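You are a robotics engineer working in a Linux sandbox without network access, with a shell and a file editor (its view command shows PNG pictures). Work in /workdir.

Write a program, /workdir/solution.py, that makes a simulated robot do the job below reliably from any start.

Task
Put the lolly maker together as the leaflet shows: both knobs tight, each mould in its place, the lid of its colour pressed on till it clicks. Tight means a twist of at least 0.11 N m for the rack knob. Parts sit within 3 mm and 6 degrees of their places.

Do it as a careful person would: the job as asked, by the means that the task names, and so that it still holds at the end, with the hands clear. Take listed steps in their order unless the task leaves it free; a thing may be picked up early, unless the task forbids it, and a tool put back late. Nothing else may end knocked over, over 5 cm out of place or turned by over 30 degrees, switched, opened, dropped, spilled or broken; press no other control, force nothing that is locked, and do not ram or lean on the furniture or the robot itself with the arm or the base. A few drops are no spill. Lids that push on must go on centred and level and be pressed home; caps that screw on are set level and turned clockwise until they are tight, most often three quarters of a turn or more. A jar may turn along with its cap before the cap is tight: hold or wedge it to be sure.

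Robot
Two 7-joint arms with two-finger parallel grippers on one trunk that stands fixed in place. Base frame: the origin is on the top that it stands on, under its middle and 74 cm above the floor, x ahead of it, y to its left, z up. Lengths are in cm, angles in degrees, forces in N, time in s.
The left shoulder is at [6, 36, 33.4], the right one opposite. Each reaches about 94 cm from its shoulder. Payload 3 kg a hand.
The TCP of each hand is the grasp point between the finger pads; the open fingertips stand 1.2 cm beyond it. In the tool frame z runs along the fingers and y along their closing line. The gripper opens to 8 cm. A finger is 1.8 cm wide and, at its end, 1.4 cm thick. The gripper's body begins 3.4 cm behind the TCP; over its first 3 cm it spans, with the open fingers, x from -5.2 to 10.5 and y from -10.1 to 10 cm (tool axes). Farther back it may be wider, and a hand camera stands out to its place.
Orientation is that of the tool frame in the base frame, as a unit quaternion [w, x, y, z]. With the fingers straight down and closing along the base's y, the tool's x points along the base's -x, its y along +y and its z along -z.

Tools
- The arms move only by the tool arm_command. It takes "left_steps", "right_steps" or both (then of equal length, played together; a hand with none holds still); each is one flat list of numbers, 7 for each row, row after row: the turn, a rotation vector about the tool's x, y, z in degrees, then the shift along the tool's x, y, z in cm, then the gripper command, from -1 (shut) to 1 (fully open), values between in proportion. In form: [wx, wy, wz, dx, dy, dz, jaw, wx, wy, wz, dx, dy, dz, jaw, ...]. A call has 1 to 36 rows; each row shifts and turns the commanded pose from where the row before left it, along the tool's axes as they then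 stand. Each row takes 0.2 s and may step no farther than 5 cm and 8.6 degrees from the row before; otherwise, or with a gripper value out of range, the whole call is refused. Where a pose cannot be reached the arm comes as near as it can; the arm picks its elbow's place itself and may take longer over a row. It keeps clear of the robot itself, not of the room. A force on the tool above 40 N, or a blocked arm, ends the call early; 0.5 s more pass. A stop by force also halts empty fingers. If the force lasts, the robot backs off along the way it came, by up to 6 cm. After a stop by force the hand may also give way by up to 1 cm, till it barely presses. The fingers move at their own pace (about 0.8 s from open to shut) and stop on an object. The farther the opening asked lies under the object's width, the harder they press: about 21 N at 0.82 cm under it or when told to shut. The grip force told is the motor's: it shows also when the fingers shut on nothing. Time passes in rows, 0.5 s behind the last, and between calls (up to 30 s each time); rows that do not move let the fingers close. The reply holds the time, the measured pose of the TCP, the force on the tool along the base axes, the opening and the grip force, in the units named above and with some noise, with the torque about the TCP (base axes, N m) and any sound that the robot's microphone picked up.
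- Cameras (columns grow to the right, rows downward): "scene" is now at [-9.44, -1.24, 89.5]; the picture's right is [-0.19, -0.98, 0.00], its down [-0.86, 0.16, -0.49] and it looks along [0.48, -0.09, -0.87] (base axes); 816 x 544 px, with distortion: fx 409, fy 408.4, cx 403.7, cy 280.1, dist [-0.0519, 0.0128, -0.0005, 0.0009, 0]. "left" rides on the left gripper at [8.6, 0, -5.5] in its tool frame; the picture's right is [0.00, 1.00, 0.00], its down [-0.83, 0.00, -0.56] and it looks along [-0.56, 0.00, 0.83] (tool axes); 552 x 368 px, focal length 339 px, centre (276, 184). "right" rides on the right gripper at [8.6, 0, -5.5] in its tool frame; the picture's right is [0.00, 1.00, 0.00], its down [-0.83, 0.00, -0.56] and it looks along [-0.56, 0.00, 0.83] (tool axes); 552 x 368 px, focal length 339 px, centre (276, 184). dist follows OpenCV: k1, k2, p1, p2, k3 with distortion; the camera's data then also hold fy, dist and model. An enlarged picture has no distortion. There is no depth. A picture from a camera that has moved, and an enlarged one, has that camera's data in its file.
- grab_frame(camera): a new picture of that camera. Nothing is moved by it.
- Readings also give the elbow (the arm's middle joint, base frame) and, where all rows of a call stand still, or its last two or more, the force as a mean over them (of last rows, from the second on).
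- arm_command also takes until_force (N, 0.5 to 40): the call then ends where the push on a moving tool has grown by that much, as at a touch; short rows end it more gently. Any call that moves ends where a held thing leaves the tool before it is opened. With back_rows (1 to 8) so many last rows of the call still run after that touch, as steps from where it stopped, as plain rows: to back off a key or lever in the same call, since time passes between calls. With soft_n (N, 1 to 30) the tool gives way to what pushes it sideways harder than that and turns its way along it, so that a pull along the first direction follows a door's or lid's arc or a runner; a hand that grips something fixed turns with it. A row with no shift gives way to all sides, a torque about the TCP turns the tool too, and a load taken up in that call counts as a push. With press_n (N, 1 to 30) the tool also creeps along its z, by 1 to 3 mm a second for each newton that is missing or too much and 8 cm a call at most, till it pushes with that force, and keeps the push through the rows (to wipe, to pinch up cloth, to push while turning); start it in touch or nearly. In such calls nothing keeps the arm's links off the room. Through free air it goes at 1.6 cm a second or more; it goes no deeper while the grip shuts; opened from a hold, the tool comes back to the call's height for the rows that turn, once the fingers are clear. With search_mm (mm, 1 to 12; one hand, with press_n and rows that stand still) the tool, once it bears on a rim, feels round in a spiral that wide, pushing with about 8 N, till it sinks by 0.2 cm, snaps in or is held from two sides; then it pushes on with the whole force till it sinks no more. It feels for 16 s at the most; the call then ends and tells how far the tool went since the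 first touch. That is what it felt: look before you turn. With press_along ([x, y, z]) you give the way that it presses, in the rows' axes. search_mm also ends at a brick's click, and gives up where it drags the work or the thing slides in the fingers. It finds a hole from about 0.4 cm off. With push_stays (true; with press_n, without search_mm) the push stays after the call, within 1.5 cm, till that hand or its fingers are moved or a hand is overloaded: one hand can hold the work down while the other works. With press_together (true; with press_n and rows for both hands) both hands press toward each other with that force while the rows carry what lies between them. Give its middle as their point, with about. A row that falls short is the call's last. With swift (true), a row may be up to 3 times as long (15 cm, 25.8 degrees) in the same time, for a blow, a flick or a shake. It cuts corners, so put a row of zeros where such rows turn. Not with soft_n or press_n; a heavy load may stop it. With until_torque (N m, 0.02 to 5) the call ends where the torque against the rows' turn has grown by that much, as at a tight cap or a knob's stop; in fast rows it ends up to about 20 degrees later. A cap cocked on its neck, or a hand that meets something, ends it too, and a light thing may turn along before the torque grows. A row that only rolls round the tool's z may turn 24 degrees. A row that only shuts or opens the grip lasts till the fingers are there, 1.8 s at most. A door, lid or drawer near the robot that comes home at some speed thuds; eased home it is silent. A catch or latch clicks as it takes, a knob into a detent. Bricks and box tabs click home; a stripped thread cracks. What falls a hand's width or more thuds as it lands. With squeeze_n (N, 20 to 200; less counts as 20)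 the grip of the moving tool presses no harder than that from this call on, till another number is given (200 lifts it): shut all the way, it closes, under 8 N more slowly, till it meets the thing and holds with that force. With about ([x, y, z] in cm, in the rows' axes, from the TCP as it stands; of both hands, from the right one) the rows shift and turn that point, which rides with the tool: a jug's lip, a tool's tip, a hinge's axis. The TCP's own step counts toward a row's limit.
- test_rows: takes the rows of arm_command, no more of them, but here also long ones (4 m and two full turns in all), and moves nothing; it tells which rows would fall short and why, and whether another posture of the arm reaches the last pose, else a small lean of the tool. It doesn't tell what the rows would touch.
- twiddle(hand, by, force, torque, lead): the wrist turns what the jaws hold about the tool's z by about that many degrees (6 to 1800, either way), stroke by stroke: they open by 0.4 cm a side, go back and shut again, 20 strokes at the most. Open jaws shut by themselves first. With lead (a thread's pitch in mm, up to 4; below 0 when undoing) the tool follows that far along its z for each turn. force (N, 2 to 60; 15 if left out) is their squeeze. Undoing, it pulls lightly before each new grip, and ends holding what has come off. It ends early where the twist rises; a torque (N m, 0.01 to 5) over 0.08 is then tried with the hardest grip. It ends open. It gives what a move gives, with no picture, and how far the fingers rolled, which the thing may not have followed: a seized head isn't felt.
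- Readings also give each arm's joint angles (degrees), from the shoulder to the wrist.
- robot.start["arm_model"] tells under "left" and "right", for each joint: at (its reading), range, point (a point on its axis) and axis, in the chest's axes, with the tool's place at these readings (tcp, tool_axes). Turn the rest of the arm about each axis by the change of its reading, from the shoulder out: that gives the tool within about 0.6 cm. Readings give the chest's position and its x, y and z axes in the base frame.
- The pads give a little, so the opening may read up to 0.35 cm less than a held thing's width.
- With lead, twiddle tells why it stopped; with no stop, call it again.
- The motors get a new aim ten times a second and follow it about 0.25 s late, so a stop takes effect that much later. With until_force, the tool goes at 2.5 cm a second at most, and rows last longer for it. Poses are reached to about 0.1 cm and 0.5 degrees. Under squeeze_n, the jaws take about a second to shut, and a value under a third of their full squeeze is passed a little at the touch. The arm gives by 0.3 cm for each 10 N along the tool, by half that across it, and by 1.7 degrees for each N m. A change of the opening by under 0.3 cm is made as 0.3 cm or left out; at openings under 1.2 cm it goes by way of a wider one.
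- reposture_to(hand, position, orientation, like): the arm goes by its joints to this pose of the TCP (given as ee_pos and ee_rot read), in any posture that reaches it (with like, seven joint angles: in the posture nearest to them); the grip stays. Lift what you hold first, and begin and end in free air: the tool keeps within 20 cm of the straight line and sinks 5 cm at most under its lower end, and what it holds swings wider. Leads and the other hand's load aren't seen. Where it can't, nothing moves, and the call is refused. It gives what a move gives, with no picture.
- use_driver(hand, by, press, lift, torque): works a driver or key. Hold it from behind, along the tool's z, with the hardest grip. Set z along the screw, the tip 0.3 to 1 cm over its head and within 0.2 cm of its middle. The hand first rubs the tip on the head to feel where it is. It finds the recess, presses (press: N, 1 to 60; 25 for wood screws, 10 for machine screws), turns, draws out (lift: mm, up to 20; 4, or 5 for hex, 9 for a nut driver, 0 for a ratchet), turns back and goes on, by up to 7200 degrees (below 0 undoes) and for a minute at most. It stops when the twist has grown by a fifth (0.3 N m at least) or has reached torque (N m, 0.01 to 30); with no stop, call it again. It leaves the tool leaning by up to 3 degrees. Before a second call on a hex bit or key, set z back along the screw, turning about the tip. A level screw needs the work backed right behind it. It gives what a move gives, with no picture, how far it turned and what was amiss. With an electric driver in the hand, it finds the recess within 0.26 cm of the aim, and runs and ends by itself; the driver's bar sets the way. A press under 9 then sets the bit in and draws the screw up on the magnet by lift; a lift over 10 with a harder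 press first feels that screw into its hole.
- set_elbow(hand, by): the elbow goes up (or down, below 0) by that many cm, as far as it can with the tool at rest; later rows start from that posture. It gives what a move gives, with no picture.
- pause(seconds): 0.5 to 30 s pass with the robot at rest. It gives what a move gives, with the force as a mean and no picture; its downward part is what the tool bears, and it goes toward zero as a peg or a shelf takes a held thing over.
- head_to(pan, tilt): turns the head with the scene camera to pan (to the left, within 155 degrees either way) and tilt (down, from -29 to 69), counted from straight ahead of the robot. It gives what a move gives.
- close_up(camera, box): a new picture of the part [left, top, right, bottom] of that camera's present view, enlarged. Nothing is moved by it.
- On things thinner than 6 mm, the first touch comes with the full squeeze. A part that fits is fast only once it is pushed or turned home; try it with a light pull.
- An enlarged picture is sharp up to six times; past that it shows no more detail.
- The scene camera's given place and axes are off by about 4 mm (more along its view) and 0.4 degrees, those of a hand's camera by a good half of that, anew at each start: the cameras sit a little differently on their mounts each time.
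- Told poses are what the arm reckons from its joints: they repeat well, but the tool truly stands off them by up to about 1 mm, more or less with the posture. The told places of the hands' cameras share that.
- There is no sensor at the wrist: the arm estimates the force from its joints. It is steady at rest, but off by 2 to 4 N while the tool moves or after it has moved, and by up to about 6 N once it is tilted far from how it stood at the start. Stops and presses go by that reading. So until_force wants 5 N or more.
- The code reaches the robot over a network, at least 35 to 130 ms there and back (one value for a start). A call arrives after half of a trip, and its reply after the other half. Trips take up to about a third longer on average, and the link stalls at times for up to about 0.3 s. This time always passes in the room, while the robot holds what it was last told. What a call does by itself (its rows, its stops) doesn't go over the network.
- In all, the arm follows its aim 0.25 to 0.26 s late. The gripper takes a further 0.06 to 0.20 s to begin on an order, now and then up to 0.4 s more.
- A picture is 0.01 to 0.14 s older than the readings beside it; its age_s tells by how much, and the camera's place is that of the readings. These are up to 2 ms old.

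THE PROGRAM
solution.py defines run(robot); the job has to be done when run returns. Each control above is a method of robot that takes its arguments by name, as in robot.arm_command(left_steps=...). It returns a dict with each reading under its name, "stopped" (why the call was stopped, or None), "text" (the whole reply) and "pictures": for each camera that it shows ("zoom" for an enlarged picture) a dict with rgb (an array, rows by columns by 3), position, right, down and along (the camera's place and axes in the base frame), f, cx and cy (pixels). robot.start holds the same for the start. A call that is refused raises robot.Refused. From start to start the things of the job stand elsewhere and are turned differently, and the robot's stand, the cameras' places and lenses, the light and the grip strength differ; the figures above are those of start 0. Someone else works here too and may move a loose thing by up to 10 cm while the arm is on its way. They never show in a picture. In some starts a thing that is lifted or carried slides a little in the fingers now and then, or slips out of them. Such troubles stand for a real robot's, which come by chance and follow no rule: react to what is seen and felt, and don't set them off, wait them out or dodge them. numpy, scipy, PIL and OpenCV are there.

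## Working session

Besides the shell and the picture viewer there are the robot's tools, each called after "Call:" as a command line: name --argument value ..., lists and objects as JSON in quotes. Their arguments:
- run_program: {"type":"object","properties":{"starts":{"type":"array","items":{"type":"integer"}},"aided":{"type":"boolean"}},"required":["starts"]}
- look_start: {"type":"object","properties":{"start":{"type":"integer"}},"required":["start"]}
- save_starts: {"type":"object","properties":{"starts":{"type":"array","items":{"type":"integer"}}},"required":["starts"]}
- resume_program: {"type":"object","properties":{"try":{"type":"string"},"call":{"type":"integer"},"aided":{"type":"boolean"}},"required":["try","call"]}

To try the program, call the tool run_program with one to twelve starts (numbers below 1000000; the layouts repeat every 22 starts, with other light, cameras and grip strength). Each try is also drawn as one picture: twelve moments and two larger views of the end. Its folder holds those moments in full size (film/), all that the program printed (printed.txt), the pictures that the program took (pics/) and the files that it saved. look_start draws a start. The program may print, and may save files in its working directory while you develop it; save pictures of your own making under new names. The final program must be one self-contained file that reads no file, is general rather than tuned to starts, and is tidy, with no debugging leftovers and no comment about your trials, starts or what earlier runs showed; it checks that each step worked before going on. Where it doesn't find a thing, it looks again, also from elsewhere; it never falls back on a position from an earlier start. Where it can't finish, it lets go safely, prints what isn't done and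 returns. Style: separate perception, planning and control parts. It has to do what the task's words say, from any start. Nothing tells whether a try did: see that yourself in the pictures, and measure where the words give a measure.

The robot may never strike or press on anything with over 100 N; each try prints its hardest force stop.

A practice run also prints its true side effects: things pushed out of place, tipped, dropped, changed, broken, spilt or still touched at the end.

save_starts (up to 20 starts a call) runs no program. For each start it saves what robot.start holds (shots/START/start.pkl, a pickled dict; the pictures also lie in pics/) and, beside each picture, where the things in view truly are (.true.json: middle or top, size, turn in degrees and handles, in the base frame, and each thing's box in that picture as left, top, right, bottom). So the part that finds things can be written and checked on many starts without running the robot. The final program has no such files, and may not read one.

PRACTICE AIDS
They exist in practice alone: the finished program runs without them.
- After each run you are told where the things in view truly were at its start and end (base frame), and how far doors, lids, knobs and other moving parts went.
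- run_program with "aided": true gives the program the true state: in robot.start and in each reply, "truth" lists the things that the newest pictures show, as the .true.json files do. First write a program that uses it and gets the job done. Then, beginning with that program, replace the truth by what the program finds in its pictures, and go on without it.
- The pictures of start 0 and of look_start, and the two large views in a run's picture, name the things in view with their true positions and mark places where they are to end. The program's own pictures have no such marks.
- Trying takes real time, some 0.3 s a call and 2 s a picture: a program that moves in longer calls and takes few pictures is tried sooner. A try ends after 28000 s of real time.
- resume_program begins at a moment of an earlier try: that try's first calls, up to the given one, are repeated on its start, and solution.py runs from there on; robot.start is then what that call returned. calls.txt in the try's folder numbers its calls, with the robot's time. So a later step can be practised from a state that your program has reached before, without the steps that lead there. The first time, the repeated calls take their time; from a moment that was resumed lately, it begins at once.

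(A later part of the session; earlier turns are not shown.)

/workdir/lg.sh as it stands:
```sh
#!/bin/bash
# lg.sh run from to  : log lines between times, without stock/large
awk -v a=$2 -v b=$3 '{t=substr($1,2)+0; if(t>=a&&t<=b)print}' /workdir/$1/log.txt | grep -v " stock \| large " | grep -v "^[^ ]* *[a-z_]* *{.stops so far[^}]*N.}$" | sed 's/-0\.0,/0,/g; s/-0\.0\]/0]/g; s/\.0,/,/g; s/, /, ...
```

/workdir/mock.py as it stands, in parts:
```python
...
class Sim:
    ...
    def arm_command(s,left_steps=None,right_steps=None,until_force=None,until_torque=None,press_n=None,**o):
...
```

```bash
cd /workdir; cat src/30_control.py src/32_motion.py src/35_eyes.py; cat d0.py build.py; awk '$2>=425 && $2<=456' runs/036_start151/calls.txt | cut -c1-150
```

```text
# ======================================================================
# Control
# ======================================================================

def other_hand(hand):
    return HANDS[1 - HANDS.index(hand)]


class Arms:
    """Moves the two arms and keeps their latest readings."""

    def __init__(self, robot):
        self.robot, self.reply = robot, robot.start
        chest = vec(*robot.start["chest position"])
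        self.chains = {hand: Chain(robot.start["arm_model"][hand], chest) for hand in HANDS}
        self.clicks = 0
        self.jaw = {hand: min(self.gap(hand) / 4 - 1, 1.0) for hand in HANDS}

    def pose(self, hand):
        w, x, y, z = self.reply[f"{hand}_ee_rot"]
        return Pose(self.reply[f"{hand}_ee_pos"], Rotation.from_quat((x, y, z, w)).as_matrix())

    def joints(self, hand):
        return vec(*self.reply[f"{hand}_joint angles"])

    def gap(self, hand):
        return self.reply[f"{hand}_finger_gap"]

    def force(self, hand):
        return vec(*self.reply[f"{hand}_contact_force"])

    def call(self, name, **arguments):
        """Runs one control and returns why it stopped early, if it did."""
        try:
            reply = getattr(self.robot, name)(**arguments)
        except self.robot.Refused as refusal:
            raise Trouble(f"{name} was refused: {refusal}") from None
        self.reply = reply
        self.clicks += any(sound in str(reply.get("heard")) for sound in ("snap", "click"))
        _T[0] = reply["t"]; _extra = {k: v for k, v in reply.items() if k not in self.robot.start and not any(w in k for w in ("joints allow", "truth", "mean", "stopped", "stops so far"))}  #DEV
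        if reply["stopped"] or _extra: log("   ", name, "STOP" if reply["stopped"] else "", (reply["stopped"] or "").split(";")[0], _extra or "")  #DEV
        return reply["stopped"]

    def rows_to(self, hand, goal, step, start=None, turn_step=6.0):
        """Rows along the straight line from the start, or the present pose, to the goal."""
        start = start or self.pose(hand)
        whole_turn, whole_shift = rotvec(start.R.T @ goal.R), goal.p - start.p
        count = int(max(1, np.ceil(norm(whole_shift) / step), np.ceil(norm(whole_turn) / turn_step)))
        return [[*(whole_turn / count), *(whole_shift / count @ start.R @ turn(whole_turn, k / count)), self.jaw[hand]]
                for k in range(count)]

    def would_meet_itself(self, hand, goal):
        """Asks the robot whether the arm's own links bar it from a tool pose, in whatever posture."""
        steps = [float(value) for row in self.rows_to(hand, goal, 100, turn_step=100) for value in row]
        text = self.robot.test_rows(**{f"{hand}_steps": steps})["text"]
        log("    test", hand, goal.p, goal.axis, text[27:230])  #DEV
        return "no clear posture" in text and "other arm" not in text

    def still_rows(self, hand, count):
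        return [[0, 0, 0, 0, 0, 0, self.jaw[hand]]] * count

    def rest(self, hand):
        return self.play(hand, self.still_rows(hand, 1))

    def press(self, hand, force, **options):
        """Presses straight down."""
        return self.play(hand, self.still_rows(hand, 6), press_n=force, press_along=(-self.pose(hand).R[2]).tolist(), **options)

    def play(self, hand, rows, **options):
        for first in range(0, len(rows), 36):
            steps = [float(value) for row in rows[first:first + 36] for value in row]
            stopped = self.call("arm_command", **{f"{hand}_steps": steps}, **options)
            if stopped:
                return stopped
        return None

    def move(self, hand, goal, step=2.0, **options):
        return self.play(hand, self.rows_to(hand, goal, step), **options)

    def rolled(self, hand):
        """How far the wrist has rolled, about the tool's z, from the middle of its range."""
        chain = self.chains[hand]
        return (self.joints(hand) - (chain.low + chain.high) / 2)[6] * np.sign(chain.axes[6] @ chain.tool.axis)

    def roll(self, hand, degrees):
        count = int(abs(degrees) / 23) + 1
        return self.play(hand, [[0, 0, degrees / count, 0, 0, 0, self.jaw[hand]]] * count)

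    def trace(self, hand, poses, step=2.0):
        legs = itertools.pairwise([self.pose(hand), *poses])
        return self.play(hand, [row for start, goal in legs for row in self.rows_to(hand, goal, step, start)])

    def settle(self, hand, goal, within=0.04, degrees=0.2):
        """Trims the pose with small moves until it is the goal."""
        for _ in range(4):
            pose = self.pose(hand)
            if norm(goal.p - pose.p) < within and norm(rotvec(pose.R.T @ goal.R)) < degrees:
                break
            self.play(hand, self.rows_to(hand, goal, 1.0) + self.still_rows(hand, 1))

    def set_gap(self, hand, gap):
        self.jaw[hand] = float(np.clip(gap / 4 - 1, -1, 1))
        self.rest(hand)

    def take_posture(self, hand, q):
        """Goes by the joints, in pieces short enough to keep to the straight way between two postures."""
        chain, start = self.chains[hand], self.joints(hand)
        pieces = int(np.max(np.abs(q - start) / (35, 30, 45, 35, 60, 45, 120))) + 1
        for before, via in itertools.pairwise(np.linspace(start, q, pieces + 1)):
            pose = chain.pose(via)
            x, y, z, w = Rotation.from_matrix(pose.R).as_quat().tolist()
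            try:
                stopped = self.call("reposture_to", hand=hand, position=pose.p.tolist(), orientation=[w, x, y, z],
                                    like=via.tolist())
            except Trouble:
                log("    reposture refused", self.joints(hand), via, str(__import__("sys").exc_info()[1])[-110:])  #DEV
                stopped = self.trace(hand, [chain.pose(step) for step in np.linspace(before, via, 4)[1:]])
            if np.abs(self.joints(hand) - via).max() > 15: log("    posture differs", via, self.joints(hand))  #DEV
            if stopped:
                return stopped
        return None


class Motion:
    """Takes the arms round the things on the table."""

    PARKED = vec(-30, -15, 0, 105, 0, 88, -20)

    def __init__(self, arms, world):
        self.arms, self.world = arms, world
        self.barred = {hand: [] for hand in HANDS}    # the postures that an arm has failed to get to
        self.leeway = 0.0    # how much nearer than usual the hands may come to the arms' feet

    def space(self, hand, other_q=None, load=None):
        """The room for one arm, with the other one where it is or at other_q."""
        other, chains, world = other_hand(hand), self.arms.chains, self.world
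        other_q = self.arms.joints(other) if other_q is None else other_q
        things = world.others()
        if other in world.held:
            things.append(world.held[other].at(chains[other].pose(other_q) @ world.held[other].pose))
        return Space(chains[hand], solids_of(things) + world.backdrop, world.ceiling, chains[other], other_q,
                     load or world.held.get(hand), self.barred[hand], self.leeway)

    def check_grip(self, hand):
        if hand in self.world.held and self.arms.gap(hand) < EMPTY:
            raise Trouble(f"the {self.world.held.pop(hand)} slipped out of the {hand} hand")

    def go(self, hand, q):
        """Moves one arm to a posture."""
        arms, failure = self.arms, "does not arrive"
        goal = arms.chains[hand].pose(q)
        for _ in range(3):
            path = self.space(hand).path(arms.joints(hand), q)
            if path is None:
                failure = "finds no way"
                break
            stopped = next(filter(None, (arms.take_posture(hand, via) for via in path)), None)
            self.check_grip(hand)
            if stopped and "force" in stopped:
                failure = "met something on its way"
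                break
            pose = arms.pose(hand)
            if norm(pose.p - goal.p) < 0.7 and norm(rotvec(pose.R.T @ goal.R)) < 3:
                return
        self.barred[hand].append(q)
        raise Trouble(f"the {hand} arm {failure}")

    def park(self, hand):
        if np.abs(self.arms.joints(hand) - self.PARKED).max() > 8:
            self.go(hand, self.PARKED)

    def choices(self, hand, poses, costs):
        """The cost and posture of each way to any of the tool poses, the cheapest first, with the other arm parked."""
        index, q, effort = self.space(hand, self.PARKED).postures(poses, self.arms.joints(hand))
        easy = self.arms.chains[hand].margin(q) > 6
        return sorted(zip((np.take(costs, index) + effort)[easy], q[easy]), key=lambda choice: choice[0])


class Eyes:
    """Takes the pictures."""

    def __init__(self, arms):
        self.arms = arms
        self.cameras = {name: Camera(name, 0.6 if name == "scene" else 0.25) for name in ("scene", *HANDS)}

    def look(self, name, at=None, width=None):
        """A view from a camera; with at and width, enlarged to show that many cm round that point."""
        robot = self.arms.robot
        if at is None:
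            picture = robot.grab_frame(camera=name)["pictures"][name]
        else:
            picture = robot.close_up(camera=name, box=self._box(name, at, width))["pictures"]["zoom"]
        view = View(picture, self.cameras[name])
        mask = self._robot_outline(name)
        view.mask_robot(*mask)
        _keep(view, picture, name, ([(b.pose.p, b.pose.R, b.half) for b in mask[0]], *mask[1:]))  #DEV
        return view

    def _box(self, name, at, width):
        lens = self.arms.robot.start["pictures"][name]
        eye = self.arms.pose(name) @ CAMERA_IN_TOOL if name in HANDS else told_pose(lens)
        size, point = vec(*lens["rgb"].shape[1::-1]), eye.local(at)
        scale = lens["f"] / max(point[2], 1.0)
        half = size / 2 * np.clip(scale * width / size[0], 1 / 6, 1)
        middle = np.clip(vec(lens["cx"], lens["cy"]) + scale * point[:2], half, size - half)
        return [*map(float, middle - half), *map(float, middle + half)]

    def _robot_outline(self, name):
        """The boxes and balls that cover what a camera may see of the robot."""
        arms, boxes = self.arms, []
        centres, radii = [MAST[1].pose((0, 0, z)) for z in range(0, 80, 4)], [4.5] * 20
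        for hand, chain in arms.chains.items():
            shown = chain.link < (4 if hand == name else 7)
            boxes += hand_boxes(arms.pose(hand), arms.gap(hand), body=hand != name)
            centres += list(chain.balls(arms.joints(hand))[0, shown])
            radii += list(chain.radii[shown] + 1.2 * (hand != name))
        return boxes, centres, radii

#!/usr/bin/env python3
# build.py [dev-suffix-file | final]
import sys,glob,re
src=''.join(open(f).read() for f in sorted(glob.glob('/workdir/src/*.py')))
if len(sys.argv)>1 and sys.argv[1]=='final':
    src=''.join(l for l in src.splitlines(True) if '#DEV' not in l)
    open('/workdir/solution.py','w').write(src)
else:
    src=open('/workdir/devhead.py').read()+src
    src+=open('/workdir/devtail.py').read(); open('/workdir/core.py','w').write(src)
    if len(sys.argv)>1: open('/workdir/solution.py','w').write(src+open(sys.argv[1]).read())
276 426.0 s reposture_to
277 426.7 s arm_command
278 426.8 s grab_frame
279 427.6 s arm_command
280 430.8 s arm_command
281 430.8 s grab_frame
282 431.9 s arm_command
283 432.8 s arm_command
284 433.8 s arm_command
285 434.7 s arm_command
286 436.9 s arm_command
287 438.3 s arm_command
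288 455.4 s arm_command
```

```bash
cd /workdir; cat > solution.py <<'E'
import numpy as np
from scipy.spatial.transform import Rotation
def run(robot):
    r=robot.start; hand='left' if r['left_finger_gap']<3 else 'right'; p0=np.array(r[hand+'_ee_pos'])
    def show(tag,r): print(tag, r['t'], (np.array(r[hand+'_ee_pos'])-p0).round(2), r[hand+'_contact_force'], r[hand+'_finger_gap'])
    show('start',r)
    for f in (4,8,8,12):
        w,x,y,z=r[hand+'_ee_rot']; R=Rotation.from_quat((x,y,z,w)).as_matrix()
        r=robot.arm_command(**{hand+'_steps':[0,0,0,0,0,0,-1]*6}, press_n=f, press_along=(-R[2]).tolist()); show(f,r)
E
awk '$2>=559 && $2<=579' runs/036_start151/calls.txt; echo; awk '$2>=535 && $2<=555' runs/036_start154/calls.txt; echo; awk '$2>=765 && $2<=787 || $2>=893 && $2<=901' runs/036_start187/calls.txt; ./lg.sh runs/036_start187 755 795;  ./lg.sh runs/036_start187 885 910; grep -h -B3 -A4 PRESS runs/036_start{157,160,168}/log.txt | cut -c1-150
```

```text
351 559.6 s arm_command
352 560.8 s arm_command
353 578.0 s arm_command

347 536.0 s arm_command
348 537.2 s arm_command
349 554.2 s arm_command

477 765.3 s arm_command
478 767.3 s arm_command
479 768.6 s arm_command
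480 785.8 s arm_command
547 893.1 s arm_command
548 894.9 s arm_command
549 896.3 s arm_command
550 899.5 s arm_command
551 900.4 s arm_command
[757] stand [-0.02,-0.16,-0.02] 0.08 sup 0.95 0.59
[757] held [-0.02,0,-0.02] [0.02,0.99,0.0] sup 1.0 0.54 gap 2.53
[761] advance left short [0.01,-0.03,0.06] force [-1.5,1,1.5]
[761] stand [-0.03,0.05,0] 0.18 sup 0.95 0.28
[761] held [0,-0.01,-0.02] [0,-0.17,0] sup 0.99 0.41 gap 2.53
[761] OFFSET [-0.11,0.06,0.0]
[767] STOP row 7 (left hand): force 
[767] sunk [0.1,0,1.13] force [-1.6,0.7,0.6]
[769] STOP row 4 (left hand): force 
[769] sunk [0,0.03,1.15] force [-0.7,0.8,-0.1]
[786] {'the left tool went since the first touch': [-0.08,-0.31,-0.48]}
[786] PRESS 17.2 
[786] searched [-0.07,-0.26,0.66] force [1.5,5.4,4.5] 
[790] stand [0.09,-1.07,-0.01] -4.72 sup 0.93 0.62
[790] seated knob [-0.01,0.01,0.55] tilt 0.12 sup 0.86 0.69
[790] STEP the left knob
[790] STEP the right knob
[790] pick knob [53.55,35.51,1.31] tilt 90.69 left move 75 2.64 4.84 cost 22.1 [82.54,27.66,-71.08,146.86,39.55,19.62,24.11]
[794] posture differs [46.63,0.41,-23.91,144.32,5.09,49.2,21.76] [17.4,0.2,5.2,144.5,4.9,49.1,22.0]
[795] posture differs [50.09,0.76,-32.54,145.38,0.61,43.88,31.23] [14.8,0.5,2.7,145.5,0,43.9,31.5]
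[885] stand [-0.01,-0.07,0] 0.13 sup 0.96 0.28
[885] held [0.02,0,0.03] [-0.06,0.31,0.0] sup 0.95 0.59 gap 2.62
[889] advance left short [0.04,0.01,-0.07] force [-0.2,1,1.5]
[889] stand [-0.03,0.02,0] 0.01 sup 0.98 0.24
[889] held [0.01,0,0.01] [-0.04,-0.15,0.0] sup 0.94 0.58 gap 2.62
[889] OFFSET [0.21,0.04,0.0]
[895] STOP row 6 (left hand): force 
[895] sunk [0.04,-0.03,1.22] force [-1.1,0.6,1.3]
[896] STOP row 4 (left hand): force 
[896] sunk [0,-0.03,1.19] force [-1,0.1,1.2]
[900] STOP row 6 (left hand): it sank and bears again,or is held from two sides {'the left tool went since the first touch': [-0.06,0.1,-0.55]}
[900] PRESS 3.2 
[900] searched [-0.09,0.12,0.64] force [-0.8,0.7,2.3] 
[903] stand [0.1,0.09,0] 0.56 sup 0.91 0.28
[903] seated knob [0.04,-0.04,0.7] tilt 0.2 sup 0.95 0.84
[903] STEP the right knob
[576]     arm_command STOP stopped in row 3 (left hand): the force on the tool changed by as much as was asked {'hardest press of base, trunk or arm s
[576]   sunk [0.02, -0.02, 1.2] force [-0.3, 0.2, 2.5]
[593]     arm_command   {'the left tool went since the first touch': [-0.17, 0.3, -0.53], 'hardest press of base, trunk or arm so far': '48 N'}
[593] PRESS 17.1 
[593]   searched [-0.19, 0.14, 0.54] force [-3.4, -4.8, 10.9] 
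[595]     arm_command   {'hardest press of base, trunk or arm so far': '48 N'}
[597]     arm_command   {'hardest press of base, trunk or arm so far': '48 N'}
[597]   stand [0.43, -0.16, -0.0] -4.6 sup 0.9 0.25
--
[821]     arm_command STOP stopped in row 4 (left hand): the force on the tool changed by as much as was asked {'hardest press of base, trunk or arm s
[821]   sunk [0.01, 0.03, 1.16] force [-0.1, -0.5, 0.4]
[838]     arm_command   {'the left tool went since the first touch': [-0.16, -0.19, -0.55], 'hardest press of base, trunk or arm so far': '97 N'}
[838] PRESS 17.2 
[838]   searched [-0.16, -0.15, 0.59] force [5.5, -1.7, 7.5] 
[840]     arm_command   {'hardest press of base, trunk or arm so far': '97 N'}
[843]     arm_command   {'hardest press of base, trunk or arm so far': '97 N'}
[843]   stand [0.19, -0.41, -0.01] 1.83 sup 0.9 0.36
--
[516]     arm_command STOP stopped in row 4 (left hand): the force on the tool changed by as much as was asked 
[516]   sunk [-0.04, -0.03, 1.16] force [1.0, 1.7, 1.0]
[534]     arm_command   {'the left tool went since the first touch': [-0.04, 0.26, -0.45]}
[534] PRESS 17.2 
[534]   searched [0.01, 0.25, 0.61] force [-1.6, 2.0, 1.0] 
[538]   stand [-0.27, 0.3, -0.0] 1.0 sup 0.91 0.39
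[538]   seated knob [0.04, -0.02, 0.66] tilt 0.37 sup 1.0 0.83
[538] STEP the left knob
--
[732]     arm_command STOP stopped in row 5 (left hand): the force on the tool changed by as much as was asked {'hardest press of base, trunk or arm s
[732]   sunk [-0.0, -0.0, 0.91] force [-0.9, 0.7, 1.3]
[735]     arm_command STOP stopped in row 6 (left hand): it sank and bears again, or is held from two sides {'the left tool went since the first touch
[735] PRESS 3.1 
[735]   searched [-0.02, 0.01, -0.32] force [-1.6, -0.5, 2.1] 
[736]     arm_command   {'hardest press of base, trunk or arm so far': '43 N'}
[739]     arm_command   {'hardest press of base, trunk or arm so far': '43 N'}
[739]   stand [-0.13, -0.06, -0.0] 0.39 sup 0.78 0.68
```

Call:
resume_program --try "036_start151" --call 287

```text
start 151: the program ran to its end; ended at 445 s after 4 calls; force stops 0; side effects: lolly knob1 is still touched; picture: runs/037_start151/film.png
truly, at the start (base frame, cm): lolly stand middle [49.2, 3.2, 3.0], turned 42.0 degrees; mould rack middle [22.3, -17.3, 2.2], turned 45.0 degrees; red lolly mould middle [28.1, -24.9, 4.1], turned 45.0 degrees; yellow lolly mould middle [18.7, -7.8, 3.3], turned 14.0 degrees; green lolly mould middle [50.5, -21.3, 3.3], turned -124.0 degrees; green lolly mould middle [41.0, -28.1, 3.3], turned -63.0 degrees; red lolly mould middle [26.3, -35.4, 4.1], turned 137.0 degrees; yellow lolly mould middle [49.9, -12.8, 3.3], turned -88.0 degrees; rack knob middle [65.2, 36.5, 0.9], turned -34.0 degrees; rack knob middle [83.0, 23.4, 1.6], turned -174.0 degrees; red lolly lid middle [72.5, 16.9, 3.1], turned -149.0 degrees; yellow lolly lid middle [56.6, 28.1, 2.3], turned -128.0 degrees; green lolly lid middle [71.2, 32.7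, 5.5], turned 46.0 degrees; green lolly lid middle [72.5, 7.7, 3.1], turned -160.0 degrees; red lolly lid middle [65.9, 27.3, 5.5], turned 46.0 degrees; yellow lolly lid middle [76.5, 27.5, 5.5], turned 46.0 degrees
truly, at the end (base frame, cm): lolly stand middle [49.1, 3.4, 3.0], turned 41.0 degrees; mould rack middle [49.2, 3.4, 4.4], turned 41.0 degrees; red lolly mould middle [28.1, -24.9, 4.1], turned 45.0 degrees; yellow lolly mould middle [18.7, -7.8, 3.3], turned 14.0 degrees; green lolly mould middle [50.5, -21.3, 3.3], turned -124.0 degrees; green lolly mould middle [41.0, -28.1, 3.3], turned -63.0 degrees; red lolly mould middle [26.3, -35.4, 4.1], turned 137.0 degrees; rack knob middle [59.1, 43.7, 1.3], turned -179.0 degrees; rack knob middle [41.0, -3.7, 6.1], turned 131.0 degrees; red lolly lid middle [72.5, 16.9, 3.1], turned -149.0 degrees; yellow lolly lid middle [56.6, 28.1, 2.3], turned -128.0 degrees; green lolly lid middle [71.2, 32.7, 5.5], turned 46.0 degrees; green lolly lid middle [72.5, 7.7, 3.1], turned -160.0 degrees; red lolly lid middle [65.9, 27.3, 5.5], turned 46.0 degrees; yellow lolly lid middle [76.5, 27.5, 5.5], turned 46.0 degrees; mould board middle [26.9, -21.9, 0.9], turned 45.0 degrees
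start 438.3 [0. 0. 0.] [0.9, -0.2, -1.2] 2.6
4 440.0 [-0.02  0.01 -0.03] [2.6, -3.4, 3.5] 2.6
8 441.8 [-0.14  0.14 -0.55] [-1.4, 0.2, 7.5] 2.55
8 443.6 [-0.14  0.13 -0.55] [-1.3, 0.1, 7.5] 2.55
12 445.3 [ 0.    0.05 -0.63] [-0.2, 2.1, 11.8] 2.46
```

Call:
resume_program --try "036_start187" --call 549

```text
start 187: the program ran to its end; ended at 903 s after 4 calls; force stops 0; side effects: lolly knob1 is still touched; picture: runs/038_start187/film.png
truly, at the start (base frame, cm): lolly stand middle [43.8, 8.2, 3.0], turned 23.0 degrees; mould rack middle [22.3, -17.3, 2.2], turned 45.0 degrees; red lolly mould middle [29.0, -27.9, 4.1], turned -64.0 degrees; yellow lolly mould middle [24.5, -0.9, 3.3], turned 132.0 degrees; green lolly mould middle [18.5, -38.7, 1.5], turned 146.0 degrees; green lolly mould middle [44.3, -15.1, 3.3], turned -140.0 degrees; red lolly mould middle [28.4, -35.9, 4.1], turned -61.0 degrees; yellow lolly mould middle [55.1, -6.4, 3.3], turned -157.0 degrees; rack knob middle [81.3, 10.7, 0.8], turned -131.0 degrees; rack knob middle [69.0, -0.7, 0.8], turned 23.0 degrees; red lolly lid middle [71.4, 22.6, 5.5], turned 45.0 degrees; yellow lolly lid middle [70.3, 13.6, 3.1], turned 114.0 degrees; green lolly lid middle [71.4, 33.2, 5.5], turned 45.0 degrees; green lolly lid middle [78.8, 21.8, 3.1], turned 126.0 degrees; red lolly lid middle [66.1, 27.9, 5.5], turned 45.0 degrees; yellow lolly lid middle [76.7, 27.9, 5.5], turned 45.0 degrees
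truly, at the end (base frame, cm): lolly stand middle [43.9, 7.1, 3.0], turned 19.0 degrees; mould rack middle [43.9, 7.1, 4.4], turned 19.0 degrees; red lolly mould middle [29.0, -27.9, 4.1], turned -64.0 degrees; yellow lolly mould middle [24.5, -0.9, 3.3], turned 132.0 degrees; green lolly mould middle [18.5, -38.7, 1.5], turned 146.0 degrees; green lolly mould middle [44.3, -15.1, 3.3], turned -140.0 degrees; red lolly mould middle [28.4, -35.9, 4.1], turned -61.0 degrees; yellow lolly mould middle [55.1, -6.4, 3.3], turned -157.0 degrees; rack knob middle [33.6, 3.7, 6.2], turned 72.0 degrees; rack knob middle [54.2, 10.6, 6.6], turned 19.0 degrees; red lolly lid middle [71.4, 22.6, 5.5], turned 45.0 degrees; yellow lolly lid middle [70.3, 13.6, 3.1], turned 114.0 degrees; green lolly lid middle [71.4, 33.2, 5.5], turned 45.0 degrees; green lolly lid middle [78.8, 21.8, 3.1], turned 126.0 degrees; red lolly lid middle [66.1, 27.9, 5.5], turned 45.0 degrees; yellow lolly lid middle [76.7, 27.9, 5.5], turned 45.0 degrees
start 896.3 [0. 0. 0.] [-1.0, 0.1, 1.2] 2.62
4 898.0 [-0.03  0.   -0.03] [-2.0, 0.1, 4.6] 2.62
8 899.8 [-0.08 -0.04 -0.11] [-3.7, -1.2, 8.9] 2.62
8 901.6 [-0.07 -0.07 -0.14] [-5.3, -0.9, 8.1] 2.62
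12 903.4 [-0.08 -0.07 -0.15] [-5.5, -2.5, 10.1] 2.62
```

```bash
cd /workdir; for s in 157 168 160; do echo == $s; grep -n "hardest press" runs/036_start$s/log.txt | awk '{k=$(NF-1)} k!=p{print; p=k}' | cut -c1-260; grep -n -B6 "TROUBLE" runs/036_start$s/log.txt | grep "pick\|advance\|TROUBLE\|SABO" | cut -c1-200; done
```

```text
== 157
155:[470]     arm_command STOP stopped in row 4 (left hand): the arm was blocked (forearm on something outside) {'the left forearm leant on something, up to 43 N': '', 'hardest press of base, trunk or arm so far': '39 N'}
158:[473]     arm_command STOP stopped in row 2 (left hand): the arm was blocked (forearm on something outside) {'the left forearm leant on something, up to 54 N': '', 'hardest press of base, trunk or arm so far': '41 N'}
200:[505]     arm_command STOP stopped in row 4 (left hand): the arm was blocked (forearm on something outside) {'the left forearm leant on something, up to 56 N': '', 'hardest press of base, trunk or arm so far': '48 N'}
448:[762]     arm_command STOP stopped in row 4 (left hand): the arm was blocked (forearm on something outside) {'the left forearm leant on something, up to 103 N': '', 'hardest press of base, trunk or arm so far': '97 N'}
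157-[472]   advance left short [-0.01, -0.45, -8.78] force [1.3, -1.0, 0.6]
159-[473]   advance left short [-0.12, -0.5, -8.7] force [0.8, -1.0, 2.5]
160:[473] TROUBLE the left hand is stopped on its way in 
202-[508]   advance left short [-1.3, 0.59, -12.48] force [1.3, -0.4, 1.2]
204-[509]   advance left short [-1.37, 0.63, -11.43] force [1.5, -0.8, 2.1]
206-[511]   advance left short [-1.9, 1.09, -12.66] force [1.2, -0.2, 0.0]
207:[511] TROUBLE the left hand is stopped on its way in 
363-[698]   advance left short [0.04, -0.53, -8.56] force [-0.4, -1.0, 1.6]
365-[699]   advance left short [-0.04, -0.69, -8.36] force [1.5, -0.4, 3.2]
366:[699] TROUBLE the left hand is stopped on its way in 
407-[731]   advance left short [-0.09, -0.51, -9.3] force [0.2, -1.1, 0.2]
409-[733]   advance left short [-0.21, -1.02, -10.38] force [0.8, -0.1, -1.9]
410:[733] TROUBLE the left hand is stopped on its way in 
450-[764]   advance left short [-1.03, 0.73, -12.38] force [-1.2, -0.5, 0.0]
452-[766]   advance left short [-0.99, 0.69, -11.2] force [1.5, 1.2, 1.8]
454-[768]   advance left short [-1.42, 1.05, -12.47] force [0.7, 0.5, -0.1]
455:[768] TROUBLE the left hand is stopped on its way in 
== 168
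207:[630]     arm_command STOP stopped in row 4 (left hand): the arm was blocked (forearm on something outside) {'the left forearm leant on something, up to 67 N': '', 'hardest press of base, trunk or arm so far': '43 N'}
209-[631]   advance left short [-0.19, 0.04, -12.29] force [0.3, 1.6, -1.3]
211-[634]   advance left short [-0.33, 0.04, -11.11] force [-0.4, 0.6, 0.0]
213-[635]   advance left short [-0.51, 0.01, -12.31] force [0.0, 0.9, -0.5]
214:[635] TROUBLE the left hand is stopped on its way in 
261:[671] TROUBLE the knob slipped out of the left hand 
== 160
190:[474] TROUBLE no knob for it is to be found 
233:[490] TROUBLE no knob for it is to be found 
```

```bash
cd /workdir; cat src/25_grips.py
```

```text
# ======================================================================
# Planning: grips and ways to them
# ======================================================================

# What a grip is good for: putting the thing in its place, passing it to the other hand, or only moving it.
PLACE, PASS, MOVE = "place", "pass", "move"
DETOUR = {PLACE: 2.0, PASS: 6.0, MOVE: 14.0}
AWKWARD = 26.0    # a pick that costs more than this is made only if nothing better can be had


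@dataclass(eq=False)
class Grip:
    """A way to hold a thing."""
    use: str
    tool: Pose      # in the thing's frame
    width: float
    gap: float      # the opening on the way there
    cost: float
    lean: float = 0.0
    skew: Pose = HOME    # how far the hand comes askew; the pads square the thing up as they close

    @property
    def holds(self):
        """The thing's pose in the closed hand."""
        return self.skew @ self.tool.inverse()


def grips_across(use, site, width, leans, spares, backs=(0.0,), cost=0.0, per_degree=0.0):
    """Grips that close across a thing's axis, at the height site(lean), from all round."""
    return [Grip(use, Pose((0, 0, site(lean)), pointing_down(roll, lean)) @ Pose((0, 0, -back)), width, width + spare,
                 cost + abs(lean) / 14 * (use == PLACE) + (abs(lean) - leans[0]) * per_degree + spares[0] - spare + 2.5 * back, lean)
            for lean in sorted({*leans, *(-lean for lean in leans)})
            for roll in range(0, 360, 15) for spare in spares for back in backs]


def tips_at(height):
    """The site at which the lowest corner of a leaning finger comes down to the height."""
    return lambda lean: height + FINGERTIP * np.cos(np.radians(lean)) + 0.9 * abs(np.sin(np.radians(lean)))


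def grips_along(radius, z, width, gaps, nods=(0,), twists=(0,), cost=1.0):
    """Grips that close along a thing's axis, for a thing that lies in a narrow place."""
    grips = []
    for roll, side, gap, nod, twist in itertools.product(range(0, 360, 15), (-90, 90), gaps, nods, twists):
        square = Pose(direction(roll) * radius + z * Z, turn(Z, roll) @ turn(Y, -90) @ turn(Z, side))
        skew = Pose(R=turn(X, nod) @ turn(Z, twist))
        grips.append(Grip(MOVE, square @ skew, width, gap, cost + (abs(nod) + abs(twist)) / 20 + gaps[0] - gap, skew=skew))
    return grips


def grips_askew(grips, angles):
    """The same grips, turned round the upright of a thing that lies on its side, for where nothing else has room."""
    askew = []
    for grip, angle in itertools.product(grips, angles):
        skew = Pose(R=turn(unit(grip.tool.axis * (1, 1, 0)) @ grip.tool.R, angle))
        askew.append(replace(grip, tool=grip.tool @ skew, skew=skew, gap=grip.gap + abs(angle) / 15, cost=grip.cost + abs(angle) / 10))
    return askew


SIDEWAYS = (85, 100, 115, 130, 145, 160, 180)
GRIPS = {
    "rack": [Grip(PLACE, Pose((x, y, 0.9), pointing_down(yaw, lean)), 2.68, 4.2, abs(lean) / 7 + (yaw * y < 0), lean)
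             for x in (-2.8, 2.8) for y in (-2.9, 2.9) for yaw in (-90, 90) for lean in (0, -10, 10, -20, 20)],
    "knob": [*grips_across(PLACE, tips_at(0.25), KNOB_WIDTH, (0, 8, 16, 26, 36, 48), (2.2, 1.2), (0.0, 0.3)),
             # A knob that has fallen over is turned up by a hand that leans one way to take it and the other to set it down.
             *grips_across(MOVE, lambda lean: 0.9, KNOB_WIDTH, (45, 60, 75, 90), (2.2, 1.2), (0.3, 0.6, 0.9), per_degree=0.15),
             *grips_across(MOVE, lambda lean: KNOB_HEIGHT - tips_at(0.25)(180 - lean), KNOB_WIDTH, (135, 150, 180), (2.2, 1.2),
                           (0.0, 0.3), per_degree=0.15)],
    "mould": [*grips_across(PLACE, tips_at(4.5), 3.35, (0, 10, 20, 32), (2.0, 1.1)),
              *grips_across(PLACE, lambda lean: 5.6, 3.35, (45, 58), (2.0, 1.1), (0.0, 0.3), 4.0),
              *grips_across(PASS, lambda lean: 1.7, 2.8, SIDEWAYS, (2.2, 1.2), (0.1, 0.45)),
              *grips_across(MOVE, lambda lean: 4.0, 3.1, (45, 58, 72, 85), (2.2, 1.2), (0.0, 0.4)),
              *grips_askew(grips_across(MOVE, lambda lean: 1.8, 3.1, (115, 130, 137), (1.2,), (0.6,)), (-32, -20, 20, 32)),
              *grips_askew(grips_across(MOVE, lambda lean: 4.4, 3.5, (45, 60), (1.2,), (0.6,)), (-32, -20, 20, 32)),
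              *grips_along(1.45, MOULD_HEIGHT / 2, MOULD_HEIGHT, (8.0,))],
    "lid": [*grips_across(PLACE, tips_at(0.95), 1.45, (0, 10, 20, 32), (2.2, 1.2)),
            *grips_across(PASS, lambda lean: -3.2, 0.5, SIDEWAYS, (2.4, 1.4)),
            *grips_across(PASS, lambda lean: -4.2, 0.5, SIDEWAYS, (2.4, 1.4), (0.0, 0.5), 1.0),
            *grips_across(PASS, lambda lean: -2.3, 0.5, SIDEWAYS[:4], (2.4, 1.4), (0.0, 0.6), 1.0),
            *grips_across(PASS, lambda lean: -0.15, 4.2, SIDEWAYS[:3], (1.6, 1.0), cost=4.0),
            *grips_across(MOVE, lambda lean: 2.4, 1.45, (45, 60, 75, 90, 105), (2.0, 1.0), (0.0, 0.5)),
            *grips_along(2.2, -0.1, 1.0, (3.0, 2.4), (0, -12, 12, -24, 24), (0, -20, 20)),
            *grips_along(2.65, -0.05, 0.7, (2.8,), (0, -12, 12, -20, 20), (0, -20, 20), 3.0)],
}
FINGER_POINTS = np.vstack([box.surface(0.7) for box in finger_boxes(1e-3)])
BODY_POINTS = np.vstack([box.surface(1.3) for box in HAND_BODY])
HAND_POINTS = np.vstack([FINGER_POINTS, BODY_POINTS[BODY_POINTS[:, 2] > -9]])
HAND_SIDES = np.outer(np.sign(HAND_POINTS[:, 1]) * (np.arange(len(HAND_POINTS)) < len(FINGER_POINTS)), Y)


def squeeze_cost(tools, gaps, way, solids, floors):
    """What it costs that the open hand passes near things on its way to each pose; infinite if it would touch."""
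    points = np.array([tool(HAND_POINTS + gap / 2 * HAND_SIDES) for tool, gap in zip(tools, gaps)])
    room = np.where(points[..., 2].min(1) > 0.08, 1.0, 0.0)
    for back in (0, 0.7, 1.5, 2.5, 4, 6):
        alive = np.flatnonzero(room > 0.15)
        if len(alive):
            passing = points[alive] + back * way
            room[alive] = (np.minimum(room[alive], distance_to(solids, passing, 1.0).min(1))
                           * (distance_to(floors, passing, 0.5).min(1) > 0.08))
    return np.where(room > 0.15, 1.2 / np.maximum(room, 0.1) - 1.2, np.inf)


def tool_for(held, target):
    """The tool pose that puts a held thing at the target, or a little over it if the fingers would meet the rack."""
    tool = target @ held.pose.inverse()
    lack = RACK_TOP + 0.2 - tool(FINGER_POINTS)[:, 2].min()
    return tool if held.kind == "rack" else tool.shifted(np.clip(lack, 0, 0.7) * Z)


@dataclass
class Reach:
    """How one hand gets to a pose: it travels to the posture q and goes straight on from there."""
    hand: str
    index: int
    tool: Pose
    gap: float
    way: np.ndarray
    q: np.ndarray
    cost: float
    grip: Grip = None


def cheapest(choices):
    return min((choice for choice in choices if choice), key=lambda choice: choice.cost, default=None)


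class Planner:
    """Chooses grips, and poses for putting things down and for passing them from hand to hand."""

    def __init__(self, motion):
        self.motion, self.world, self.arms = motion, motion.world, motion.arms

    def reach(self, hand, tools, gaps, costs, things, way=Z, load=None, other_q=None, extra=None):
        """The cheapest way for a hand to any of the tool poses, or None.

        The hand comes against the direction way, with the load if there is one. The other arm is
        parked, or stands at other_q; extra(reach) gives any further cost of a way.
        """
        floors = [thing for thing in things if thing.kind == "tray" or (thing.kind == "rack" and thing.fast)]
        solids, floors = solids_of(thing for thing in things if thing not in floors), solids_of(floors)
        solids += self.world.backdrop
        if other_q is not None:
            other = other_hand(hand)
            solids += hand_boxes(self.arms.chains[other].pose(other_q), self.arms.gap(other))
        space = self.motion.space(hand, Motion.PARKED if other_q is None else other_q, load)
        costs = np.array(costs, float)
        for batch in np.array_split(np.arange(len(tools)), len(tools) // 200 + 1) if len(tools) else ():
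            costs[batch] += squeeze_cost([tools[k] for k in batch], np.take(gaps, batch), way, solids, floors)
        order, best = [k for k in np.argsort(costs, kind="stable") if np.isfinite(costs[k])], None
        while order and not (best and best.cost < costs[order[0]] + 2.5):
            batch, order = order[:40], order[40:]
            index, q, effort = space.postures([tools[k] for k in batch], self.arms.joints(hand), travelling=False)
            if not len(q):
                continue
            index, (hover, cramp) = np.take(batch, index), self._hover(space, q, way)
            for cost, k, q in sorted(zip(costs[index] + effort + cramp, index, hover), key=lambda entry: entry[0]):
                if cost >= (best.cost if best else np.inf):
                    break
                reach = Reach(hand, k, tools[k], gaps[k], way, q, cost)
                reach.cost += extra(reach) if extra else 0.0
                best = cheapest([best, np.isfinite(reach.cost) and reach])
        return best

    @staticmethod
    def _hover(space, q, way):
        """Backs each posture away until the arm has room to travel, or as far as it can; and what that costs."""
        hover, cost = q.copy(), np.full(len(q), np.inf)
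        lack, follows = np.full(len(q), 5.0), np.ones(len(q), bool)
        for _ in range(7):
            q, solved = space.chain.shifted(q, np.minimum(lack, 5)[:, None] * way)
            (room, height), margin = space.rooms(q), space.chain.margin(q)
            follows &= solved
            lack = np.maximum(2.5 - np.minimum(room, height), 0)
            now = np.where(follows & (room > 1.2) & (margin > 2.5), lack + 8 / (margin + 1), np.inf)
            hover[now < cost], cost = q[now < cost], np.minimum(now, cost)
            if (lack * follows).max() < 0.3:
                break
        return hover, cost

    def pick(self, thing, seat=None, shunned=()):
        """The way to the best grip on a loose thing that is to go to the seat, or just elsewhere; or None."""
        frame = thing.pose if thing.kind == "rack" else axis_pose(thing.pose.p, thing.pose.axis)
        grips = [grip for grip in GRIPS[thing.kind] if (frame.R @ grip.tool.axis)[2] < -0.62]
        tools = [frame @ grip.tool for grip in grips]
        costs = [grip.cost + DETOUR[grip.use] + (grip.use != PLACE) * angle_between(tool.axis, -Z) / 15
                 + 4 * abs(tool.R[2, 1]) + 3 * sum(norm(tool.R - old.R).max() < 0.4 for old in shunned)
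                 for grip, tool in zip(grips, tools)]
        things = self.world.others(thing) + [thing] * (thing.kind != "rack")
        placings = {}

        @cache
        def is_out_of_reach(hand, index):
            near_foot = norm((tools[index].p - self.arms.chains[hand].shoulder)[:2]) < 20
            return near_foot and self.arms.would_meet_itself(hand, tools[index])

        def further_cost(reach):
            return np.inf if is_out_of_reach(reach.hand, reach.index) else placing_cost(reach.hand, grips[reach.index])

        def placing_cost(hand, grip):
            if grip.use != PLACE or not grip.lean or seat is None:
                return 0.0
            key = hand, grip if thing.kind == "rack" else grip.lean
            if key not in placings:
                placings[key] = self.place(hand, thing.at(grip.holds), seat, grip.width, without=thing)
            return min(placings[key].cost - DETOUR[PLACE] if placings[key] else np.inf, DETOUR[MOVE])

        def along(way):
            skin = thing.pose(SKIN[thing.kind])
            room = distance_to(solids_of(self.world.others(thing)), skin + np.arange(9)[:, None, None] * way, 0.3).min(1)
            cost = 8 * (room.min() < room[0] - 0.3) + 2 * (way[2] < 1) * max(9 - self.world.table.room(thing.centre + 12 * way), 3)
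            return cheapest(self.reach(hand, tools, [grip.gap for grip in grips], np.add(costs, cost), things, way,
                                       extra=further_cost) for hand in HANDS)

        best = along(Z)
        if not best or best.cost > AWKWARD:
            best = cheapest([best, *(along(direction(heading, 35)) for heading in range(0, 360, 60))])
        return best and replace(best, grip=grips[best.index])

    def in_the_way(self, thing, limit):
        """The loose things that bar the grip which would serve if the thing lay alone, if it costs less than the limit."""
        alone = copy.copy(self.motion)
        alone.world = copy.copy(self.world)
        alone.world.loose = [thing]
        reach = Planner(alone).pick(thing)
        if not reach or reach.cost > limit:
            return []
        swept = [box for back in (0, 3, 6) for box in hand_boxes(reach.tool.shifted(back * reach.way), reach.gap)]
        rooms = {other: distance_to(swept, other.pose(SKIN[other.kind])).min() for other in self.world.loose if other is not thing}
        return [other for other, room in rooms.items() if room < np.clip(min(rooms.values()) + 0.1, 0.2, 5)]

    def place(self, hand, held, seat, width, without=None):
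        """The way to bring a held thing to its seat on the stand, turned as suits the hand; or None."""
        rolls = (0, 180) if held.kind == "rack" else range(0, 360, 10)
        spares = (1.5,) if held.kind == "rack" else (1.4, 0.8)
        choices = [(tool_for(held, self.world.stand.pose @ seat @ flat_pose(0, 0, 0, roll)), width + spare,
                    spares[0] - spare) for roll in rolls for spare in spares]
        return self.reach(hand, *zip(*choices), self.world.others(without), load=held)

    def free_spots(self, radius, solids):
        """The spots on the table, or else on a tray, that leave room for this radius; the handiest first, with costs."""
        world = self.world
        spots = world.table.grid(3, 8)
        inside = np.max([np.full(len(spots), -99.0)] + [(TRAY_HALF - np.abs(tray.pose.local(spots)[:, :2])).min(1)
                                                        for tray in world.fixtures if tray.kind == "tray"], 0)
        spots[:, 2] = TRAY_TOP * (inside > 0)
        low, high = (distance_to(solids, spots + z * Z, 20) for z in (0.5, 7))
        costs = ((np.maximum(radius + 6 - low, 0) + np.maximum(13 - high, 0)) / 2 + 5 * (inside > 0)
                 + norm(spots - world.stand.pose.p) / 12 + np.maximum(30 - norm(spots), 0) / 3)
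        free = [k for k in np.argsort(costs) if low[k] > radius + 1.5 and abs(inside[k]) > radius + 1 and spots[k, 0] > 12]
        return spots[free], costs[free]

    @staticmethod
    def stances(held):
        """The tool's turns, with their costs, that put a held thing down upright or else level, if the grip allows it."""
        axis = held.pose.axis
        if held.kind == "knob":    # it drops onto the nearest of its faces and its side
            rots = [pointing_down(0, pitch) for pitch in range(-50, 51, 5)]
            tilts = [angle_between(rot @ axis, Z) for rot in rots]
            rots = [(rot, abs((tilt + 45) % 90 - 45) / 5 + 10 * round(tilt / 90)) for rot, tilt in zip(rots, tilts)
                    if tilt < 42 or abs((tilt + 45) % 90 - 45) < 22]
        else:
            rots = [(pointing_down(0) @ righting, cost) for righting, cost in (
                (swing(axis, -Z), 7 * (held.kind == "lid")), (np.eye(3), 4),
                (swing(axis, axis * (1, 1, 0)), 1 if held.kind == "mould" else 9))]
        return [(turn(Z, yaw) @ rot, cost) for yaw in range(0, 360, 45) for rot, cost in rots if rot[2, 2] < -0.5]

    def set_down(self, hand, held, width):
        """The way to put a held thing on a free spot, or None."""
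        things, skin = self.world.others(), held.pose(SKIN[held.kind])
        solids = solids_of(thing for thing in things if thing.kind != "tray") + MAST + self.world.backdrop
        poses = [(Pose(-(rot @ held.centre) * (1, 1, 0) - min((skin @ rot[2]).min(), (FINGER_POINTS @ rot[2]).min() - 0.2) * Z,
                       rot), cost) for rot, cost in self.stances(held)]
        spots, costs = self.free_spots(min(norm(skin - held.centre).max(), 6.0), solids)
        for first in range(0, len(spots), 24):
            choices = [(pose.shifted(spots[k]), width + 1.5, costs[k] + cost)
                       for k in range(len(spots))[first:first + 24:2] for pose, cost in poses
                       if distance_to(solids, pose(skin[::5]) + spots[k], 2).min() > 1]
            reach = choices and self.reach(hand, *zip(*choices), things, load=held)
            if reach:
                return reach
        return None

    def take_over(self, giver, giver_q):
        """The way for the other hand to take what the giver holds, or None."""
        held = self.world.held[giver]
        thing = held.at(self.arms.chains[giver].pose(giver_q) @ held.pose)
        grips = [grip for grip in GRIPS[thing.kind] if grip.use == PLACE and not grip.lean]
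        best = self.reach(other_hand(giver), [thing.pose @ grip.tool for grip in grips], [grip.gap for grip in grips],
                          [grip.cost for grip in grips], self.world.others() + [thing], thing.pose.axis, other_q=giver_q)
        return best and replace(best, grip=grips[best.index])

    def meeting(self, giver):
        """The posture in which the giver offers its thing to the other hand, or None."""
        world, chains, held = self.world, self.arms.chains, self.world.held[giver]
        across = unit(chains[other_hand(giver)].shoulder - chains[giver].shoulder)
        middle = (chains["left"].shoulder + chains["right"].shoulder) / 2 * (1, 1, 0)
        tools, costs = [], []
        for ahead, aside, height, yaw, pitch in itertools.product((38, 46), (-5, 5), (7, 11, 16), range(0, 360, 30),
                                                                  (0, -20, 20, -40, 40, -60, 60, -80, 80)):
            rot = pointing_down(yaw, pitch)
            axis, place = rot @ held.pose.axis, middle + vec(ahead, aside, world.ceiling + height)
            if axis[2] > -0.1 and axis @ across > 0.6 * norm(axis[:2]):
                tools.append(Pose(place - rot @ held.centre, rot))
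                costs.append(height / 5 + (abs(pitch) / 60) ** 2 + (angle_between(axis, Z) / 60) ** 2 - axis @ across
                             + max(12 - world.table.room(place), 0) / 4)
        if not tools:
            return None
        order, offers = np.argsort(costs)[:160], []
        for cost, q in self.motion.choices(giver, [tools[k] for k in order], np.take(costs, order))[:30]:
            found = len(offers) < 5 and self.take_over(giver, q)
            if found:
                offers.append((cost + found.cost, q))
        return min(offers, key=lambda offer: offer[0])[1] if offers else None

    def at_stand(self, hand, at, yaws, gap, **options):
        """The way for an empty hand, fingers down, to a point of the stand."""
        tools = [self.world.stand.pose @ Pose(at, pointing_down(yaw)) for yaw in yaws]
        return self.reach(hand, tools, [gap] * len(tools), [0.0] * len(tools), self.world.others(), **options)

    def to_knob(self, hand, at, holder_q):
        """The way for a hand to a knob, with room for its wrist to roll, while the other arm holds the stand."""
        chain = self.arms.chains[hand]
        middle = (chain.low[6] + chain.high[6]) / 2
        return self.at_stand(hand, at, range(0, 360, 60), 4.4, other_q=holder_q,
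                             extra=lambda reach: (abs(reach.q[6] - middle) / 60) ** 2)

    def to_hold(self, lug, at):
        """The way for one hand to hold the stand by a lug, such that the other can get to the knob; or None."""
        def knob_cost(hold):
            chain = self.arms.chains[hold.hand]
            reach = self.to_knob(other_hand(hold.hand), at, chain.shifted(hold.q, hold.tool.p - chain.pose(hold.q).p)[0][0])
            return reach.cost if reach else np.inf

        leans = (0, 12, 24)
        tools = [self.world.stand.pose @ Pose(lug, pointing_down(180 * (lug[0] > 0), -lean)) for lean in leans]
        return cheapest(self.reach(hand, tools, [4.2] * len(tools), np.divide(leans, 8), self.world.others(), extra=knob_cost)
                        for hand in HANDS)
```

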